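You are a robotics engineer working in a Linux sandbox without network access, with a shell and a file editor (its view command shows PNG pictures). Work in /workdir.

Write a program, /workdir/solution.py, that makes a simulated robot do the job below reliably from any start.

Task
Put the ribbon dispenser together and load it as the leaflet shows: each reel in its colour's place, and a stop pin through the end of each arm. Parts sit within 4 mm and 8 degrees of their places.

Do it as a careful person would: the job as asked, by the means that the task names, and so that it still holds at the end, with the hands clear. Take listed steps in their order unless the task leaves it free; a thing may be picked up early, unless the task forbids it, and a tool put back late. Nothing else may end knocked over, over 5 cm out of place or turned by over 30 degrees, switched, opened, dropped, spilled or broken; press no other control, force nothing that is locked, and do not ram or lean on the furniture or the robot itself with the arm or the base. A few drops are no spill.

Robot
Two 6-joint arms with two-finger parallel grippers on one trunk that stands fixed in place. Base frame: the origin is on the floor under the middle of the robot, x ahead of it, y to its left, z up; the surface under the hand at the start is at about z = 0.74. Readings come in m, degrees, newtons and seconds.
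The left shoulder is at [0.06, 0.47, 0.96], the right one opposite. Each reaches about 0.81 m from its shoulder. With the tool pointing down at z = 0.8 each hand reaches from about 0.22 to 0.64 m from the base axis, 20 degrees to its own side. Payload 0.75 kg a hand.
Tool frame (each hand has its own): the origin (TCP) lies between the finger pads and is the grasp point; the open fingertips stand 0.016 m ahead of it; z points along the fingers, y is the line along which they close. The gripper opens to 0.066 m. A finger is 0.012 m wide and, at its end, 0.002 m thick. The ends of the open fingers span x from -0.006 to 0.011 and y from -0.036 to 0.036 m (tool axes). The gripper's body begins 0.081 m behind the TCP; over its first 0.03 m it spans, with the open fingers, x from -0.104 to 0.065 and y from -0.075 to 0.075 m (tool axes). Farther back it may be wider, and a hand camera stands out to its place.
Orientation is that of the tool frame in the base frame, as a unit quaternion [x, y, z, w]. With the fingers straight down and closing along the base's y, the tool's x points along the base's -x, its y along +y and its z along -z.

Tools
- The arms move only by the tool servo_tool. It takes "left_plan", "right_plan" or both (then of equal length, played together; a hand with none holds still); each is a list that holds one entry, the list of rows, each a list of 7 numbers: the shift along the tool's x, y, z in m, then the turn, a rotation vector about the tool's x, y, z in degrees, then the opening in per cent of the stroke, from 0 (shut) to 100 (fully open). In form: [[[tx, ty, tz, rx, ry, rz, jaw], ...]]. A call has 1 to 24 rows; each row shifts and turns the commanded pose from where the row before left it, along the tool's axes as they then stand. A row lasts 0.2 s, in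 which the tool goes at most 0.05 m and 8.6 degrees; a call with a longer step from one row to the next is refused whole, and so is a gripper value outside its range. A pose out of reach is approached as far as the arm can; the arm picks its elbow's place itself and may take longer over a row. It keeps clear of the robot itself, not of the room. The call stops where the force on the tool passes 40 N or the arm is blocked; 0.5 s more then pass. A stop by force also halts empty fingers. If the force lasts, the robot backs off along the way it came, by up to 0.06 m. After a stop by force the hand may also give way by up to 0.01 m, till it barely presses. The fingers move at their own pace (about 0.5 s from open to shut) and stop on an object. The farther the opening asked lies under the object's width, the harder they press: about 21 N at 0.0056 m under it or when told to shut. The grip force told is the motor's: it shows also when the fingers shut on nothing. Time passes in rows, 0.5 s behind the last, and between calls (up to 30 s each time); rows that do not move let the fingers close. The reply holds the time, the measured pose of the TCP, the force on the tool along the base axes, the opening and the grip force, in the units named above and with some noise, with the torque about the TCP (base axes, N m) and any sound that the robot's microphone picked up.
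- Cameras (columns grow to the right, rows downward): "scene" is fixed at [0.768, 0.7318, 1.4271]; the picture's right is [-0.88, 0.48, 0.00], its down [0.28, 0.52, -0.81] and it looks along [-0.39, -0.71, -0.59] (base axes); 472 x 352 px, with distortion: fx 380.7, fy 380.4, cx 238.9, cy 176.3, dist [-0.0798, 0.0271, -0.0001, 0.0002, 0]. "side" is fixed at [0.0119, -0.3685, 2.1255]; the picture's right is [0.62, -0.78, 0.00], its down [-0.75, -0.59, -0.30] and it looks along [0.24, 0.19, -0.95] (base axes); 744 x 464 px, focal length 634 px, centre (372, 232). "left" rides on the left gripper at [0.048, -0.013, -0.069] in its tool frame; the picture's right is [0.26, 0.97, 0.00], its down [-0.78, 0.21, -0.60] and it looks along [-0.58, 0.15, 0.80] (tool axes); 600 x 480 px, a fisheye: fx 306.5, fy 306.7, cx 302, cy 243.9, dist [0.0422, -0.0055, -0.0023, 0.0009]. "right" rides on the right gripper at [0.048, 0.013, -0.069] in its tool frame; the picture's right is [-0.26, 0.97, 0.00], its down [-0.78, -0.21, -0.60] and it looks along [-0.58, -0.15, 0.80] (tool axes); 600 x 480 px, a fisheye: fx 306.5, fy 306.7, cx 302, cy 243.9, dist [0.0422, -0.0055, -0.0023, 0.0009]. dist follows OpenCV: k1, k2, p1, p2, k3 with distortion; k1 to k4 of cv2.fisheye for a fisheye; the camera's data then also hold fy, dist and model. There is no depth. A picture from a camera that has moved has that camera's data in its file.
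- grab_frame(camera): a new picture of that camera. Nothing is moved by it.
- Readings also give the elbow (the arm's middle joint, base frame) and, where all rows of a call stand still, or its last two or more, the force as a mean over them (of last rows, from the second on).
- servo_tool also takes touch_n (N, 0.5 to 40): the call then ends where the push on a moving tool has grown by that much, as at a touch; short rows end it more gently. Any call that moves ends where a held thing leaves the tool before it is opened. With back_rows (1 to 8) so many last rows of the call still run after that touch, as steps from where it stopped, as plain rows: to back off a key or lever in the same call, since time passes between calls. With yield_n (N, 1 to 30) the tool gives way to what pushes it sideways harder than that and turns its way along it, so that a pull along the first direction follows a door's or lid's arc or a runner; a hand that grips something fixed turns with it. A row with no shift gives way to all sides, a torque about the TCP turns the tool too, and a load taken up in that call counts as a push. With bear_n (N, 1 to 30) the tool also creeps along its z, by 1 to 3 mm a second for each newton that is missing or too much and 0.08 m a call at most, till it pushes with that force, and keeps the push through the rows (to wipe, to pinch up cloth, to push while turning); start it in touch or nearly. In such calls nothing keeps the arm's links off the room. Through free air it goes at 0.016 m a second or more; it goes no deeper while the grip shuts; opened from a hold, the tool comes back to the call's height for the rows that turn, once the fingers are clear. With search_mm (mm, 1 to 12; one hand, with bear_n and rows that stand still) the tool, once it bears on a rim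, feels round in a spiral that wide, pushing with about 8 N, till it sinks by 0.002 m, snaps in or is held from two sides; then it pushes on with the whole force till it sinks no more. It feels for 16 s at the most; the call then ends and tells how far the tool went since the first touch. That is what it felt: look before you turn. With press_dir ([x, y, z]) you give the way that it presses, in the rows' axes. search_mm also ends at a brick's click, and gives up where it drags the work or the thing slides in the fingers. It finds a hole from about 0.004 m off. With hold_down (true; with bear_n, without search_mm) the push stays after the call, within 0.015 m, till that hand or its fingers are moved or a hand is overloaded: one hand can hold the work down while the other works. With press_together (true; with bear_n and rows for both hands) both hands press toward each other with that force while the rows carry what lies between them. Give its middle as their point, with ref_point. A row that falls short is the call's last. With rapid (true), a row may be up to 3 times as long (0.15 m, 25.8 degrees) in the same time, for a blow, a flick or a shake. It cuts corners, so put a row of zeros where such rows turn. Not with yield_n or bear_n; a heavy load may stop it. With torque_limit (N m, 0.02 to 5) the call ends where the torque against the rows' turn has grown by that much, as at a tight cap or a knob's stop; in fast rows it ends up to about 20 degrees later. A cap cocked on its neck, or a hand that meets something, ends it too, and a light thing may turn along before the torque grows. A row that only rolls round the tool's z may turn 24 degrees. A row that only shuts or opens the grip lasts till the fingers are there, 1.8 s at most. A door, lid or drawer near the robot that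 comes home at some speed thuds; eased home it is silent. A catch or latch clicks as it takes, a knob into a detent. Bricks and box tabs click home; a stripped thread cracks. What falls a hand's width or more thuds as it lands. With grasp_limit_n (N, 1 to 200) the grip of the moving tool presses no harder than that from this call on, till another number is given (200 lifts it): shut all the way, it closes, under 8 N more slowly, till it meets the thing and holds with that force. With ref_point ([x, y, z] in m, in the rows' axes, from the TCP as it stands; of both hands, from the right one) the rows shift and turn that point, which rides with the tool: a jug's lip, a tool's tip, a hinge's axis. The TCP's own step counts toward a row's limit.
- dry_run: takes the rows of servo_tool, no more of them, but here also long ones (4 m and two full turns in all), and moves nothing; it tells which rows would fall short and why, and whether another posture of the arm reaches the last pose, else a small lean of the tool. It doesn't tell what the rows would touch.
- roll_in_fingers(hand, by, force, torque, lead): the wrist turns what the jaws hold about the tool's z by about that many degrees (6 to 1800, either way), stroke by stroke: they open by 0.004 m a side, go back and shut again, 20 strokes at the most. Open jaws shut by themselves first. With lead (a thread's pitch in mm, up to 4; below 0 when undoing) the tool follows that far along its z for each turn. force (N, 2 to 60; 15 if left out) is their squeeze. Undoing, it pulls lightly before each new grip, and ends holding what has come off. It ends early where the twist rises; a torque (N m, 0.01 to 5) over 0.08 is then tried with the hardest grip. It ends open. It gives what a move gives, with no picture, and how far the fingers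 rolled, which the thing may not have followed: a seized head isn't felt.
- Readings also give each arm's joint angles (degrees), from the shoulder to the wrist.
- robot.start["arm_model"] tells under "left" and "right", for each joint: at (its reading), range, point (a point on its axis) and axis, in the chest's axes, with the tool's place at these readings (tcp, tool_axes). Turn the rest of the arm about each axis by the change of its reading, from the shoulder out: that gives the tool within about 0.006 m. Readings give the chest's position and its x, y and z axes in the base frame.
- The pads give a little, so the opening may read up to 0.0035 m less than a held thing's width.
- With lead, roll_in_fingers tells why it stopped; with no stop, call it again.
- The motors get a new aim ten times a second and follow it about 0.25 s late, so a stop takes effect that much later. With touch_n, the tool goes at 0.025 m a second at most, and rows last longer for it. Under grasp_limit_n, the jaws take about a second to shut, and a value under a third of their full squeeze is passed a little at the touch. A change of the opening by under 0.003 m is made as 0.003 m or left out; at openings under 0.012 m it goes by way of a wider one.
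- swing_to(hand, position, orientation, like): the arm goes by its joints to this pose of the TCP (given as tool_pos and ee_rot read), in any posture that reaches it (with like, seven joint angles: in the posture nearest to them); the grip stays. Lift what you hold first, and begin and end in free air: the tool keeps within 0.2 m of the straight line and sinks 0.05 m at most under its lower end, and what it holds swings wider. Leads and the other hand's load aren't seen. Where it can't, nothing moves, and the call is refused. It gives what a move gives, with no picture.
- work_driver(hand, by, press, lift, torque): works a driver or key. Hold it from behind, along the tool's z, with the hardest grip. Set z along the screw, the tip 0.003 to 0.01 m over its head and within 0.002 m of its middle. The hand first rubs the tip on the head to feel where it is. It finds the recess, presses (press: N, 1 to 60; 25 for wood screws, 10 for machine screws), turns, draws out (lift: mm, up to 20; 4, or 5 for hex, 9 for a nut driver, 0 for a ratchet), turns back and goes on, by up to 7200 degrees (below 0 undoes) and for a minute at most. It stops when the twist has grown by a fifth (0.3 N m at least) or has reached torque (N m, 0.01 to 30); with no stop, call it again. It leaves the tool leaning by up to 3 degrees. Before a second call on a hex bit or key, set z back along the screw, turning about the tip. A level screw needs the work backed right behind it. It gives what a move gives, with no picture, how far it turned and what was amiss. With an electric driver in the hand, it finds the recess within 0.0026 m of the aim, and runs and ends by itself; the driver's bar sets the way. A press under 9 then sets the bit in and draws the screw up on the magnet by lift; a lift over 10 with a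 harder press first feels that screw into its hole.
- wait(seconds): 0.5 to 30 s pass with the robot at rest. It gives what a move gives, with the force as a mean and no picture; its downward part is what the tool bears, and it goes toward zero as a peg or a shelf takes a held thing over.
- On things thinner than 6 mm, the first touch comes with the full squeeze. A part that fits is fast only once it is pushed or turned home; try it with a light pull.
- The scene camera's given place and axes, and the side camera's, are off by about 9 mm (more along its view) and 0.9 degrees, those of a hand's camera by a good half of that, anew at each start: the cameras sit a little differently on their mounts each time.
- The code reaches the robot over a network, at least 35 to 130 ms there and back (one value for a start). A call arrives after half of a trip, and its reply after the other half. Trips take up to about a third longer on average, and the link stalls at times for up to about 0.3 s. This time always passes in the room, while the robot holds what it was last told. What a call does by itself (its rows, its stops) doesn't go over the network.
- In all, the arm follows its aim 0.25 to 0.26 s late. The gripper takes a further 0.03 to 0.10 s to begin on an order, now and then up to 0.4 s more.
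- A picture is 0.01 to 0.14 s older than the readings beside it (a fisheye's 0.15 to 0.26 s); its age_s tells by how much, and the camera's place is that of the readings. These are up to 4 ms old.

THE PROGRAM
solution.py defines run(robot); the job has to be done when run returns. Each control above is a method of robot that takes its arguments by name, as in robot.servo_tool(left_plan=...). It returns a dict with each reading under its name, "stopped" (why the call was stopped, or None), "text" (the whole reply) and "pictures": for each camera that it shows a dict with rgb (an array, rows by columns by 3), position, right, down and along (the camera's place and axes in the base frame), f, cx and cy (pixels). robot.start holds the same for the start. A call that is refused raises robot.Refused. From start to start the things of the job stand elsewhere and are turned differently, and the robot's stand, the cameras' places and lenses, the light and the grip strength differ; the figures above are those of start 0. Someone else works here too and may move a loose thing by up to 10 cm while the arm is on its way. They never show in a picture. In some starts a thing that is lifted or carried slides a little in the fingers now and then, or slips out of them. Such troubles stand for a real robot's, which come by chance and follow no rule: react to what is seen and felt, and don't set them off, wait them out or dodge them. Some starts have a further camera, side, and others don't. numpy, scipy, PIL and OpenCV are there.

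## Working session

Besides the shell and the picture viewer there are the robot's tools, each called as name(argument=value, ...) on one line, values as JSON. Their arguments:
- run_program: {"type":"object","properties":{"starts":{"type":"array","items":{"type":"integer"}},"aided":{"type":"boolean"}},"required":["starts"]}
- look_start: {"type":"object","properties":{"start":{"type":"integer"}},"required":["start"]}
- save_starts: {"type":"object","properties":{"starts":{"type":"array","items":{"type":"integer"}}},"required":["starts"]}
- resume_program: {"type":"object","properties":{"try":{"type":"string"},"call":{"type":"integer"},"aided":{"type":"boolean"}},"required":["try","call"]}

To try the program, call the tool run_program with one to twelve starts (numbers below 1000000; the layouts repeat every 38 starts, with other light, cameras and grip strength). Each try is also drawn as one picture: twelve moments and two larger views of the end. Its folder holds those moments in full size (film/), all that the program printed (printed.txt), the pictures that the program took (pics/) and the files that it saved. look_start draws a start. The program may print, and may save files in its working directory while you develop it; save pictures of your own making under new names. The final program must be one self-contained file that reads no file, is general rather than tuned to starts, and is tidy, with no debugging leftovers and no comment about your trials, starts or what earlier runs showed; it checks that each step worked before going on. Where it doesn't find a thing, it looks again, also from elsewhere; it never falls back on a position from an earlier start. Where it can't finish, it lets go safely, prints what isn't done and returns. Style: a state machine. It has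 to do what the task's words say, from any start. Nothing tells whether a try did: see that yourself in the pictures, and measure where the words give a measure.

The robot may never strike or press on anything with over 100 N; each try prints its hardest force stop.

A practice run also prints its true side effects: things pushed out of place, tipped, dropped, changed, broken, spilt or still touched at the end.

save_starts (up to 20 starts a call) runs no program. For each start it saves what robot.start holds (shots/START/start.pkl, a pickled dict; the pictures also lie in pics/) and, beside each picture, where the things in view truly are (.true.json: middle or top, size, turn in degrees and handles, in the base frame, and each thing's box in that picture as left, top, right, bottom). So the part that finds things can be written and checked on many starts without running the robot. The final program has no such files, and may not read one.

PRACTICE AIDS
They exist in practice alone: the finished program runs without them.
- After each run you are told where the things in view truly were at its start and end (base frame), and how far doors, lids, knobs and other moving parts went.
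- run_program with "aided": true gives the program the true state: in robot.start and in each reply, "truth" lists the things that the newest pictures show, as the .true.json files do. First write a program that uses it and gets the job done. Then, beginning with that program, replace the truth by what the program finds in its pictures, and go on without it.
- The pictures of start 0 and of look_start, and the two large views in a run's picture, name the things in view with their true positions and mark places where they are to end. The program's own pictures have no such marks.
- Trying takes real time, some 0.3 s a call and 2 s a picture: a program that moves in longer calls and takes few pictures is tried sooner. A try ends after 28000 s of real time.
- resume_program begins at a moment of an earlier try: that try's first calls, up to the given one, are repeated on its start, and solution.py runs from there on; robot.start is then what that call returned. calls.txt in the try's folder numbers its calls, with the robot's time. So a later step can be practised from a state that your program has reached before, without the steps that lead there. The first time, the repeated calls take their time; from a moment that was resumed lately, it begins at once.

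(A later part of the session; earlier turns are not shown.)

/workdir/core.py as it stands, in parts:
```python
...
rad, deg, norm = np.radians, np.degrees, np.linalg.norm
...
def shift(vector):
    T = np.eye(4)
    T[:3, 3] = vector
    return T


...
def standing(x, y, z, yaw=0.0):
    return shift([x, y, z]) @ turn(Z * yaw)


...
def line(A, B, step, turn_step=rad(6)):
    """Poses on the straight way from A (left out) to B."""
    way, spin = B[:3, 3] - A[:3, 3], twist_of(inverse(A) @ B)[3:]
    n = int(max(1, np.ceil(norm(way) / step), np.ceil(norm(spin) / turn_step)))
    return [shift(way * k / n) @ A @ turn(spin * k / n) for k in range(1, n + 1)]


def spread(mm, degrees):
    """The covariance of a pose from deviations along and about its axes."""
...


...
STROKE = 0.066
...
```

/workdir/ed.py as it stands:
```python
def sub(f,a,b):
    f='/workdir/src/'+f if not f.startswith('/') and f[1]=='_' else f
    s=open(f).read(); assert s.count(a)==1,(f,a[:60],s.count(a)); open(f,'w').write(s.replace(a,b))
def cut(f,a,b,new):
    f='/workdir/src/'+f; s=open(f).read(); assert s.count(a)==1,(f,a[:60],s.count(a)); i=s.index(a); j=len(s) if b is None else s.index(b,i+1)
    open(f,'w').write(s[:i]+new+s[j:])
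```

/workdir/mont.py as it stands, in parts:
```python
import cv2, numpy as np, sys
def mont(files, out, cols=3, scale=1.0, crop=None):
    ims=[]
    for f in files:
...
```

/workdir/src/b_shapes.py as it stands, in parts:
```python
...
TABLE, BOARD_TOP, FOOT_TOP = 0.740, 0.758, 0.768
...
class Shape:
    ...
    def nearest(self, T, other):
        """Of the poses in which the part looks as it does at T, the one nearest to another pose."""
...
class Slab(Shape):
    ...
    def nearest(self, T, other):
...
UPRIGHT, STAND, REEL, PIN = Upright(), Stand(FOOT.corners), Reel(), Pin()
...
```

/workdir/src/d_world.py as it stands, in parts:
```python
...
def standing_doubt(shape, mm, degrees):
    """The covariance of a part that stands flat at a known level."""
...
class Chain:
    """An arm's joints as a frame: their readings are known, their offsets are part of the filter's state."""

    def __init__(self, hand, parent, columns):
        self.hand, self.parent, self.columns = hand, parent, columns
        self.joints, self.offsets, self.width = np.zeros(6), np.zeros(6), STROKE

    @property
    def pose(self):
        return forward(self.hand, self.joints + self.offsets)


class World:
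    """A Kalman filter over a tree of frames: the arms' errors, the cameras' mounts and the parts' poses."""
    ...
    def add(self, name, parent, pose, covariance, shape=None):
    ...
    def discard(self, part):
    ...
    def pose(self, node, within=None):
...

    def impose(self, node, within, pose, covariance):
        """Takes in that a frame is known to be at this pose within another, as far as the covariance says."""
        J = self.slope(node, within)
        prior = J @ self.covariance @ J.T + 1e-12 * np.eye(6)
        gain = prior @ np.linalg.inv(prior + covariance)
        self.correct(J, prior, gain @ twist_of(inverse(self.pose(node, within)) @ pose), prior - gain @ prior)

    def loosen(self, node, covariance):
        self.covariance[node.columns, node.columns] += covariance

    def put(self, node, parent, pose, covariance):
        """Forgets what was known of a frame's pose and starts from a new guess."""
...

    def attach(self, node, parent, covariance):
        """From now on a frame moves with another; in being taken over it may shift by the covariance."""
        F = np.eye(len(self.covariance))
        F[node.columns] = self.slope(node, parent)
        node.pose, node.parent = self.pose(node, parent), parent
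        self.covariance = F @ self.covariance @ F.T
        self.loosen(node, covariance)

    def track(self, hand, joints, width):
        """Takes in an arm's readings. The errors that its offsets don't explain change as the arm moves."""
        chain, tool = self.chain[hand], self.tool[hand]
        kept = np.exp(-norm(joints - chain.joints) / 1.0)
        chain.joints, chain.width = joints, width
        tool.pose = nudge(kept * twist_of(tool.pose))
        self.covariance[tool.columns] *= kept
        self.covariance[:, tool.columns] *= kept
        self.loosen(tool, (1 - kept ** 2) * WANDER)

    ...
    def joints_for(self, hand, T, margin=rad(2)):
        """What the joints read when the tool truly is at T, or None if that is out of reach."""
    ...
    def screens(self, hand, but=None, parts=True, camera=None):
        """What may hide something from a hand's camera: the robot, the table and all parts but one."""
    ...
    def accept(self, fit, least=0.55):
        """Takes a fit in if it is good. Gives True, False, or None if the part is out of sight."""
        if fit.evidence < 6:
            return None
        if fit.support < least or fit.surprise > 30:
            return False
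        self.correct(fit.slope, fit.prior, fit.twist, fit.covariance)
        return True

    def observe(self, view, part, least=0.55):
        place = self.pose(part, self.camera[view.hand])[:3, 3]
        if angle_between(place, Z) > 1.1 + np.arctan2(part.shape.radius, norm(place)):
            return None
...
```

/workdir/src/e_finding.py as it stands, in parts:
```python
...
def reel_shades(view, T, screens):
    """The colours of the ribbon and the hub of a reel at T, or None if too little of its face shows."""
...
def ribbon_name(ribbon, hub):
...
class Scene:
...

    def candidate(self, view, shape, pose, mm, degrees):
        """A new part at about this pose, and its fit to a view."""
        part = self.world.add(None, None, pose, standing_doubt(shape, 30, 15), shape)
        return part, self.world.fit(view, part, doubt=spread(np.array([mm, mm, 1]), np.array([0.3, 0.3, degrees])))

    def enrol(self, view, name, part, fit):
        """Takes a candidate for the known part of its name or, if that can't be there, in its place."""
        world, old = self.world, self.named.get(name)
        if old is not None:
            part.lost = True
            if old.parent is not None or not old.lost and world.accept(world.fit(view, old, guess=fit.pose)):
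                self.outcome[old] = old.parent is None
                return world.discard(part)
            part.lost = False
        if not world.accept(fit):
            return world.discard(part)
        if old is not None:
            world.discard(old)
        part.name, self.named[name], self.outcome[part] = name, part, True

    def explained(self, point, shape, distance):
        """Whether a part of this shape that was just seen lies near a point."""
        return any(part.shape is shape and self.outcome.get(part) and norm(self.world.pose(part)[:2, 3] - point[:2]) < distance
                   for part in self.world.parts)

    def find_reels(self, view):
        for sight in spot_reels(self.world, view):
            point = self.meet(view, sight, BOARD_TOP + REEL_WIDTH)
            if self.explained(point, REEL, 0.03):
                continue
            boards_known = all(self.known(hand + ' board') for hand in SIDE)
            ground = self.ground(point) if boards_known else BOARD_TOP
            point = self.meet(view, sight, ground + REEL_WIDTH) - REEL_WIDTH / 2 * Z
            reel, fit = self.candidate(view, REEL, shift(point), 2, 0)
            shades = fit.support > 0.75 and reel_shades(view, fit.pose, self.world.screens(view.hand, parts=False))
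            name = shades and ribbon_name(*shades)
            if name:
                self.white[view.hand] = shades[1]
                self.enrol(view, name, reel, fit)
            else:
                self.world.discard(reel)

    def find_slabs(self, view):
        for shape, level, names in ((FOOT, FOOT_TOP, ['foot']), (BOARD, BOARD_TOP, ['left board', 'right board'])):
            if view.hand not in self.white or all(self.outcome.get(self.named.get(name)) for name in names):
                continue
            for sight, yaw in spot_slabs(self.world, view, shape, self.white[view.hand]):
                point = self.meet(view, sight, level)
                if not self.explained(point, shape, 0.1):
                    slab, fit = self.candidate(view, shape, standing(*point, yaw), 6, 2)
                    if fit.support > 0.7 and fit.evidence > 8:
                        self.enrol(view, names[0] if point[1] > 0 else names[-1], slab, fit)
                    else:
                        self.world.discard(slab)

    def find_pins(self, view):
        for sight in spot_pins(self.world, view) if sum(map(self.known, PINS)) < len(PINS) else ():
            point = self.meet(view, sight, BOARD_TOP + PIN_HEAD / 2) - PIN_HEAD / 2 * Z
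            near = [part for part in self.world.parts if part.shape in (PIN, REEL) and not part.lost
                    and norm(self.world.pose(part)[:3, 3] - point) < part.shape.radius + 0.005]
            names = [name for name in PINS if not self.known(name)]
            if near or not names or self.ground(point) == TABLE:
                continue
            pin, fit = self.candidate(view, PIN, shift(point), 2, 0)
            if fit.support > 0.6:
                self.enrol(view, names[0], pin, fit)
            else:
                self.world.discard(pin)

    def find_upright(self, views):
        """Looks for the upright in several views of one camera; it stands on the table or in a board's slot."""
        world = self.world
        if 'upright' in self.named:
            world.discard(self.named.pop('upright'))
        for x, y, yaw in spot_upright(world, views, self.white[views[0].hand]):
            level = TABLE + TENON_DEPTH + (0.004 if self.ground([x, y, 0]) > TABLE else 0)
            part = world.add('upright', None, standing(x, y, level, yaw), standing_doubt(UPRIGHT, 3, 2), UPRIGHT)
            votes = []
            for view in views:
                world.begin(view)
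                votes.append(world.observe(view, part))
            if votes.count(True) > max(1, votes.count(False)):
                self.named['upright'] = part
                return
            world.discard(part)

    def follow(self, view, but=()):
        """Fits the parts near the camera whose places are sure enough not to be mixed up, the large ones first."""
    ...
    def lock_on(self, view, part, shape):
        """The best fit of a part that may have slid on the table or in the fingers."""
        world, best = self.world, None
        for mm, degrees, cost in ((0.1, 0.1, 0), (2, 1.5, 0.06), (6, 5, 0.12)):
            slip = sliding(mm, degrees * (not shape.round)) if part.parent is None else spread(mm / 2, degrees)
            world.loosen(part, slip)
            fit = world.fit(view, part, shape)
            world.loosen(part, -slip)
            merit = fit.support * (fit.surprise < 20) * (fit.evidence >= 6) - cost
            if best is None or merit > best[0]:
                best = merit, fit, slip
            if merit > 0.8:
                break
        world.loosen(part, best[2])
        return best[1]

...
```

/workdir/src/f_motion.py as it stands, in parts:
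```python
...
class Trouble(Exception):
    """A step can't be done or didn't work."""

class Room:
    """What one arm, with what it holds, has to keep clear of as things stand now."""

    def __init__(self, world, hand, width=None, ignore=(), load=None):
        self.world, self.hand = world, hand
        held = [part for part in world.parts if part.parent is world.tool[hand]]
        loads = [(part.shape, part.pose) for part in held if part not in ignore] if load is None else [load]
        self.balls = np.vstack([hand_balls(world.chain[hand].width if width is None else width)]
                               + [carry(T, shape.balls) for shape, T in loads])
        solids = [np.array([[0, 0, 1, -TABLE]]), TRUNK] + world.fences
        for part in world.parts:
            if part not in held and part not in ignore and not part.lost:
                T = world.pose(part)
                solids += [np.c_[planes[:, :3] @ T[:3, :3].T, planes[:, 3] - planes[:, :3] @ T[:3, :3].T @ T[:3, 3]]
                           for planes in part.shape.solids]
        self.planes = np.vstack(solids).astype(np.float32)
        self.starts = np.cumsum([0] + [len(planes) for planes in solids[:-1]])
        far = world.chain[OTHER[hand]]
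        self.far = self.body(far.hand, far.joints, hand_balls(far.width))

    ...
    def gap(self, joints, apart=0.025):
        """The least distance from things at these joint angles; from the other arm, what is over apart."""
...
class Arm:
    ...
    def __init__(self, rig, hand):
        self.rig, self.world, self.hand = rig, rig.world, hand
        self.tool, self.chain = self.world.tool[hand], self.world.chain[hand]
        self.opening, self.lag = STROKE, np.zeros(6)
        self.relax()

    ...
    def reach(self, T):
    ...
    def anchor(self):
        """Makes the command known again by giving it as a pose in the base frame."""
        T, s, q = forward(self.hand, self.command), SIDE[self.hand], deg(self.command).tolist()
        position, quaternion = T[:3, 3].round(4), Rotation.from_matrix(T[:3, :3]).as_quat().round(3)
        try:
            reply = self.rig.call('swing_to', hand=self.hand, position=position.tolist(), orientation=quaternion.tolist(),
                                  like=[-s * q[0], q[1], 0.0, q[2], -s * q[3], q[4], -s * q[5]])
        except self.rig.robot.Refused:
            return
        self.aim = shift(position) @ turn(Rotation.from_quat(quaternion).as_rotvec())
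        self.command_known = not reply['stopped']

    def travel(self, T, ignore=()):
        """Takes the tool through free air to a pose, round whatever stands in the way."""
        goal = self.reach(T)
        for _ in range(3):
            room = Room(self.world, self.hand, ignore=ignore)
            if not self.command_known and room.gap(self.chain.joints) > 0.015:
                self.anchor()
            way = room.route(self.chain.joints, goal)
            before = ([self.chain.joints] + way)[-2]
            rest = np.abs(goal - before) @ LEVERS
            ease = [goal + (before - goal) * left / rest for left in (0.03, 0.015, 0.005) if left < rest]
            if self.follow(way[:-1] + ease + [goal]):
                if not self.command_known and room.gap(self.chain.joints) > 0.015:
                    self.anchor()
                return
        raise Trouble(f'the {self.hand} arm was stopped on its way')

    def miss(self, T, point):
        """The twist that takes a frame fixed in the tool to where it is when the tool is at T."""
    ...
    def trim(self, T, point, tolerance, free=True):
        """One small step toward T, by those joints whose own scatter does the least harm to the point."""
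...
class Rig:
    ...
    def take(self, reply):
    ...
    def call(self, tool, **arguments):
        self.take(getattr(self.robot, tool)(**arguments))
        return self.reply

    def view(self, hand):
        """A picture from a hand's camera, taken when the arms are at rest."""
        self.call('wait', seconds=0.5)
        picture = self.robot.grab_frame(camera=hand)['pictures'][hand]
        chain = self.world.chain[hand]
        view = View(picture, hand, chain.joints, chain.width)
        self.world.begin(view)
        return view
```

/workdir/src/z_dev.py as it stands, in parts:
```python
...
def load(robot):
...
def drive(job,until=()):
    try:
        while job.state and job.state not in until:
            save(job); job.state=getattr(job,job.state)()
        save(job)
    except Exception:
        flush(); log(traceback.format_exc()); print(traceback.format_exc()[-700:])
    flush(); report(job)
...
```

```bash
cd /workdir && sed -i 's/print(traceback.format_exc()\[-700:\])/print(traceback.format_exc().splitlines()[-1])/' src/z_dev.py && grep -v '^PARTS' runs/033_start8/log.txt | sed -n '/STATE take_upright/,$p' | cut -c1-220 | head -24; echo; grep -v '^PARTS' runs/033_start5/log.txt | sed -n '/STATE seat_upright/,$p' | cut -c1-200 | grep -v '^   \[' | head -20; grep 'view' runs/033_start3/log.txt | head -8 | cut -c1-420; grep PARTS runs/033_start3/log.txt | cut -c1-600
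```

```text
STATE take_upright 0 at call 58, t=115.1, cpu=21
   [59] 120.7 servo r n=24  p=[0.3154, -0.3615, 1.0557] F=[2.7, 2.4, 1.9] w=0.066  
   [60] 122.9 servo r n=8  p=[0.2476, -0.4113, 1.0463] F=[2.4, 2.0, 2.3] w=0.066  
   [61] 128.4 servo l n=24  p=[0.6087, 0.3187, 0.9436] F=[-9.9, 0.7, -0.9] w=0.066  
   [62] 130.4 servo l n=7  p=[0.6561, 0.3137, 0.8874] F=[-12.0, 1.7, 0.2] w=0.066  
  view 64 l upright:0.85/50/7 left board:0.67/2/4 foot:1.00/26/2 red:1.00/9/4
   [65] 134.3 servo l n=7  p=[0.6755, 0.2893, 0.8539] F=[-5.7, 2.6, 11.3] w=0.066  
  view 67 l upright:0.14/44/2 upright:0.33/50/9 upright:0.31/49/1 left board:1.00/2/7 foot:0.82/12/0
   [68] 137.7 servo l n=2  p=[0.6749, 0.2885, 0.8536] F=[-5.9, 3.6, 15.1] w=0.066  
    trim [ -3.62 -16.66  22.5    3.33  -0.66  -0.3 ] -> [ -2.72 -16.03  22.28   3.03  -0.44  -0.12]
   [69] 138.7 servo l n=2  p=[0.6749, 0.2887, 0.8535] F=[3.5, 3.7, 20.1] w=0.066  
    trim [ -2.72 -16.03  22.28   3.03  -0.44  -0.12] -> [ -2.97 -15.87  22.35   2.89  -0.51  -0.18]
   [70] 139.7 servo l n=2  p=[0.675, 0.2883, 0.8534] F=[-7.7, 5.7, 24.7] w=0.066  
    trim [ -2.97 -15.87  22.35   2.89  -0.51  -0.18] -> [ -2.68 -15.92  22.16   2.56  -0.34   0.  ]
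   [71] 140.7 servo l n=2  p=[0.68, 0.2862, 0.8517] F=[19.1, 1.7, 31.3] w=0.066  
    trim [ -2.68 -15.92  22.16   2.56  -0.34   0.  ] -> [ -4.67 -20.91  18.01   4.52  -0.84  -0.81]
   [72] 141.7 servo l n=2  p=[0.6738, 0.2884, 0.8527] F=[9.7, 6.0, 37.6] w=0.066  
    trim [ -4.67 -20.91  18.01   4.52  -0.84  -0.81] -> [ -2.18 -14.74  21.8    2.89   0.13   0.08]
   [73] 143.2 servo l n=2  p=[0.6723, 0.2892, 0.8545] F=[-4.9, 0.8, 0.5] w=0.066 {'stops so far': '1, the hardest at 43 N', 'stopped in row 2 (left hand)': 'the force on the tool passed its limit at 43 N (the readings ar
    trim [ -2.18 -14.74  21.8    2.89   0.13   0.08] -> [ -1.25 -13.82  24.04   2.63   0.28   0.21]
   [74] 144.4 servo l n=1 {'grasp_limit_n': 200} p=[0.6752, 0.2897, 0.861] F=[-4.1, 0.3, 2.1] w=0.0 {'stops so far': '1, the hardest at 43 N'} 
   [75] 145.8 servo l n=4  p=[0.6727, 0.2898, 0.8861] F=[0.3, -0.1, -3.4] w=0.0 {'stops so far': '1, the hardest at 43 N'} 
  view 77 l upright:0.10/27/3 upright:0.19/26/8 upright:0.17/26/5 left board:1.00/5/4 foot:1.00/5/0 pink:0.98/29/1 blue:1.00/7/0
Traceback (most recent call last):

STATE seat_upright 0 at call 61, t=116.0, cpu=25
== [ 3.23  3.51  8.66  4.69 -4.51  0.03] [355.19   0.88 -88.26]
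  view 67 r foot:0.98/23/4 upright:0.85/51/1
    trim [ 1.01  3.78  4.02  0.46 -0.25  0.01] -> [ 1.98  2.31  3.45  0.42 -0.3   0.02]
    trim [ 1.98  2.31  3.45  0.42 -0.3   0.02] -> [ 0.85  0.15  1.15  0.03  0.03 -0.32]
== [-1.19  4.63 -4.13  4.72 -4.96 -0.04] [355.32   1.53 -88.34]
  view 74 r foot:0.96/15/0 upright:0.77/51/10 upright:0.81/50/1 upright:0.81/50/0
== [-0.45 -1.06 -7.16  5.25  0.11 -0.02] [356.29   2.23 -88.36]
  view 78 r foot:0.84/13/1 upright:0.91/40/6
== [ -0.96  -0.21 -19.71  -0.06   0.24  -0.04] [354.94   2.05 -88.43]
  view 82 r foot:1.00/8/1 upright:0.86/34/8
  view 86 r foot:0.53/10/0 foot:0.53/10/0 foot:0.49/10/0 upright:0.89/33/2
Traceback (most recent call last):
  File "solution.py", line 1980, in drive
    save(job); job.state=getattr(job,job.state)()
                         ~~~~~~~~~~~~~~~~~~~~~~^^
  File "solution.py", line 1654, in seat_upright
    if depth() > TENON_DEPTH - 0.0015:
       ~~~~~^^
  File "solution.py", line 1633, in depth
  view 7 l left tool:0.98/24/3
PARTS red [317.  66. 810.]; blue [311. -53. 810.]; cream [414.  11. 855.]; pink [415.  36. 855.]; left board [429. 337. 758.]; yellow [314.  16. 810.]; foot [364.  -8. 768.]; purple [310. -77. 810.]; brown [411. -57. 855.]; upright [363.  -9. 768.]; orange [316.  40. 810.]; teal [412. -33. 855.]; green [313. -27. 810.]; right board [ 422. -289.  758.]; first pin [416.  57. 862.]; second pin [409. -79. 863.]; third pin [318.  87. 817.];
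```

```bash
cd /workdir && cat > sh.py <<'EOF'
import sys,glob,cv2
from mont import mont
# usage: sh.py [cols= sc= crop=] RUN:n RUN:n n ...   (RUN like 033_start8 or 033)
a=sys.argv[1:]; crop=None; sc=0.42; cols=3; ims=[]
for x in a:
    if '=' in x:
        k,v=x.split('=')
        if k=='crop': crop=[int(t) for t in v.split(',')]
        if k=='sc': sc=float(v)
        if k=='cols': cols=int(v)
        continue
    if ':' in x: r,x=x.split(':'); d=sorted(glob.glob('/workdir/runs/%s'%r)+glob.glob('/workdir/runs/%s_*'%r))[-1]
    im=cv2.imread(f'{d}/o{int(x):04d}.jpg')
    if crop: im=im[crop[1]:crop[3],crop[0]:crop[2]].copy()
    cv2.putText(im,x,(5,30),0,1,(0,255,255),2); ims.append(im)
mont(ims,'/workdir/v/a.png',min(cols,len(ims)),sc)
EOF
python3 sh.py 033_start8:64 67 033_start5:82 86 033_start3:24 27
```

```text
(no output)
```

View /workdir/v/a.png

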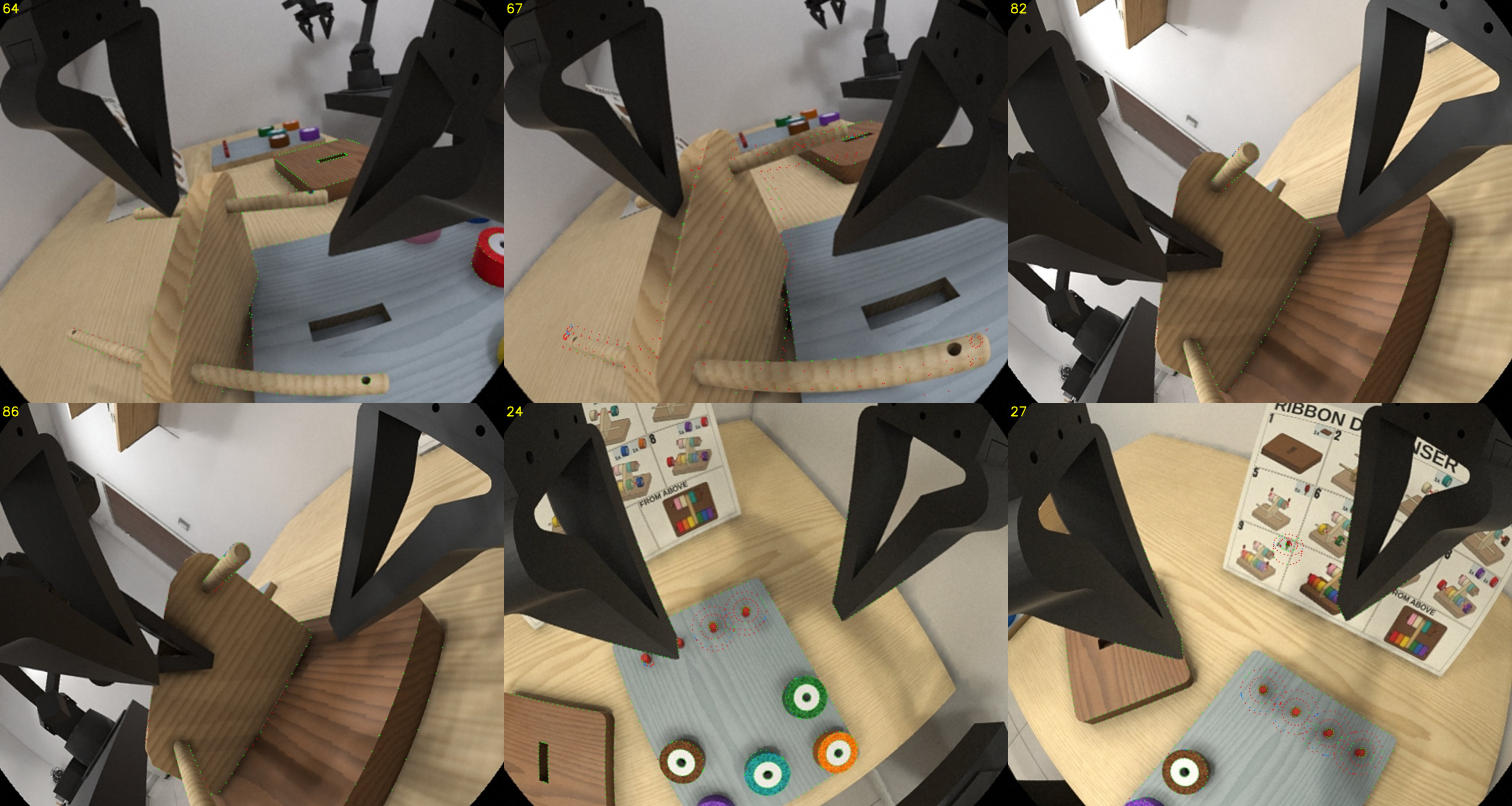

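```bash
cd /workdir && cp -r src /tmp/src_033 && cat > /tmp/e.py <<'EOF'
from ed import *
# ---- world
cut('d_world.py',"    def attach(self,","    def track(self,",'''    def load(self, hand):
        """The part that a hand holds, or None."""
        return next((part for part in self.parts if part.parent is self.tool[hand]), None)

    def lose(self, part):
        """Takes in that a part has fallen: it is somewhere below."""
        self.put(part, None, standing(*self.pose(part)[:2, 3], TABLE), spread(1, 1))
        part.lost = True

''')
cut('d_world.py',"    def impose(self,","    def loosen(self,",'')
# ---- motion
sub('f_motion.py',"if part not in held and part not in ignore and not part.lost:","if part not in held and part not in ignore:")
sub('f_motion.py',"        self.opening, self.lag = STROKE, np.zeros(6)\n","        self.opening, self.lag, self.way_out = STROKE, np.zeros(6), None\n")
sub('f_motion.py','''    @property
    def force(self):
        reply = self.rig.reply
        return np.array(reply.get(self.hand + '_mean force', reply[self.hand + '_contact_force']))

''','')
sub('f_motion.py','''        goal = self.reach(T)
        for _ in range(3):
            room = Room(self.world, self.hand, ignore=ignore)
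''','''        self.leave()
        goal = self.reach(T)
        for _ in range(3):
            room = Room(self.world, self.hand)
            if room.gap(goal) < -0.002:
                raise Trouble(f'there is no room for the {self.hand} hand')
''')
sub('f_motion.py','''    def travel(self, T, ignore=()):''','''    def leave(self):
        """Takes the way out of close quarters, if the hand is in any."""
        way, self.way_out = self.way_out, None
        if way is not None:
            joints = [self.world.joints_for(self.hand, T, -rad(4)) for T in line(self.pose, shift(way) @ self.pose, 0.006)]
            self.follow([q for q in joints if q is not None], free=False)

    def travel(self, T):''')
sub('f_motion.py','''                return True
            self.trim(T, point, tolerance)
''','''                return True
            self.trim(T, point, tolerance)
            if norm(self.miss(T, point)[:3]) > 0.006:
                raise Trouble(f'the {self.hand} hand is blocked')
''')
sub('f_motion.py','''        self.take(getattr(self.robot, tool)(**arguments))
        return self.reply
''','''        try:
            self.take(getattr(self.robot, tool)(**arguments))
        except self.robot.Refused as refusal:
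            raise Trouble(f'the robot refused: {refusal}')
        for hand, arm in self.arms.items():
            part = self.world.load(hand)
            if part is not None and arm.width < 0.002:
                self.world.lose(part)
                raise Trouble(f'the {part.name} has slipped out of the {hand} hand')
        return self.reply
''')
sub('f_motion.py','''        try:
            reply = self.rig.call('swing_to', hand=self.hand, position=position.tolist(), orientation=quaternion.tolist(),
                                  like=[-s * q[0], q[1], 0.0, q[2], -s * q[3], q[4], -s * q[5]])
        except self.rig.robot.Refused:
            return
''','''        try:
            reply = self.rig.call('swing_to', hand=self.hand, position=position.tolist(), orientation=quaternion.tolist(),
                                  like=[-s * q[0], q[1], 0.0, q[2], -s * q[3], q[4], -s * q[5]])
        except Refusal:
            return
''')
sub('f_motion.py',"raise Trouble(f'the robot refused: {refusal}')","raise Refusal(f'the robot refused a call: {refusal}')")
sub('f_motion.py','''class Room:''','''class Refusal(Trouble):
    """The robot refused a call and did not move."""


class Room:''')
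# ---- finding
cut('e_finding.py',"    def candidate(self,","    def explained(self,",'''    def candidate(self, view, shape, pose, mm, degrees):
        """The fit to a view of a part that may stand at about this pose."""
        part = self.world.add(None, None, pose, standing_doubt(shape, 30, 15), shape)
        fit = self.world.fit(view, part, doubt=spread(np.array([mm, mm, 1]), np.array([0.3, 0.3, degrees])))
        self.world.discard(part)
        return fit

    def enrol(self, view, name, shape, pose, fit):
        """Takes a candidate for the known part of its name or, if that can't be there, as its new place."""
        world, part = self.world, self.named.get(name)
        if part is None:
            part = self.named[name] = world.add(name, None, pose, spread(1, 1), shape)
        elif not part.lost and (part.parent is not None or world.accept(world.fit(view, part, guess=fit.pose))):
            self.outcome[part] = True
            return
        world.put(part, None, shape.nearest(pose, part.pose), standing_doubt(shape, 30, 15))
        self.outcome[part] = world.accept(world.fit(view, part, guess=fit.pose))
        part.lost = not self.outcome[part]

''')
cut('e_finding.py',"            reel, fit = self.candidate(view, REEL","    def find_slabs(",'''            fit = self.candidate(view, REEL, shift(point), 2, 0)
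            shades = fit.support > 0.75 and reel_shades(view, fit.pose, self.world.screens(view.hand, parts=False))
            name = shades and ribbon_name(*shades)
            if name and fit.evidence >= 6:
                self.white[view.hand] = shades[1]
                self.enrol(view, name, REEL, shift(point), fit)

''')
cut('e_finding.py',"                    slab, fit = self.candidate(","    def find_pins(",'''                    fit = self.candidate(view, shape, standing(*point, yaw), 6, 2)
                    if fit.support > 0.7 and fit.evidence > 8:
                        self.enrol(view, names[0] if point[1] > 0 else names[-1], shape, standing(*point, yaw), fit)

''')
cut('e_finding.py',"            pin, fit = self.candidate(","    def find_upright(",'''            fit = self.candidate(view, PIN, shift(point), 2, 0)
            if fit.support > 0.6 and fit.evidence >= 6:
                self.enrol(view, names[0], PIN, shift(point), fit)

''')
sub('e_finding.py','''        world = self.world
        if 'upright' in self.named:
            world.discard(self.named.pop('upright'))
        for x, y, yaw''','''        world = self.world
        for x, y, yaw''')
sub('e_finding.py','''                self.named['upright'] = part
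                return
''','''                if 'upright' in self.named:
                    world.discard(self.named['upright'])
                self.named['upright'] = part
                return
''')
sub('e_finding.py',"for mm, degrees, cost in ((0.1, 0.1, 0), (2, 1.5, 0.06), (6, 5, 0.12)):","for mm, degrees, cost in ((0.1, 0.1, 0), (2, 1.5, 0.06), (6, 5, 0.12), (12, 12, 0.18)):")
sub('e_finding.py',"if merit > 0.8:","if best[0] > 0.8 - cost:")
EOF
PYTHONPATH=. python3 /tmp/e.py; grep -n "fit.evidence\|def fit" -A0 src/*.py | head -20
```

```text
src/d_world.py:166:    def fit(self, view, part, shape=None, doubt=None, guess=None):
--
src/d_world.py:178:        if fit.evidence < 6:
--
src/e_finding.py:195:            if name and fit.evidence >= 6:
--
src/e_finding.py:207:                    if fit.support > 0.7 and fit.evidence > 8:
--
src/e_finding.py:219:            if fit.support > 0.6 and fit.evidence >= 6:
--
src/e_finding.py:257:            merit = fit.support * (fit.surprise < 20) * (fit.evidence >= 6) - cost
--
src/g_job.py:473:    def fit_pin(self):
```

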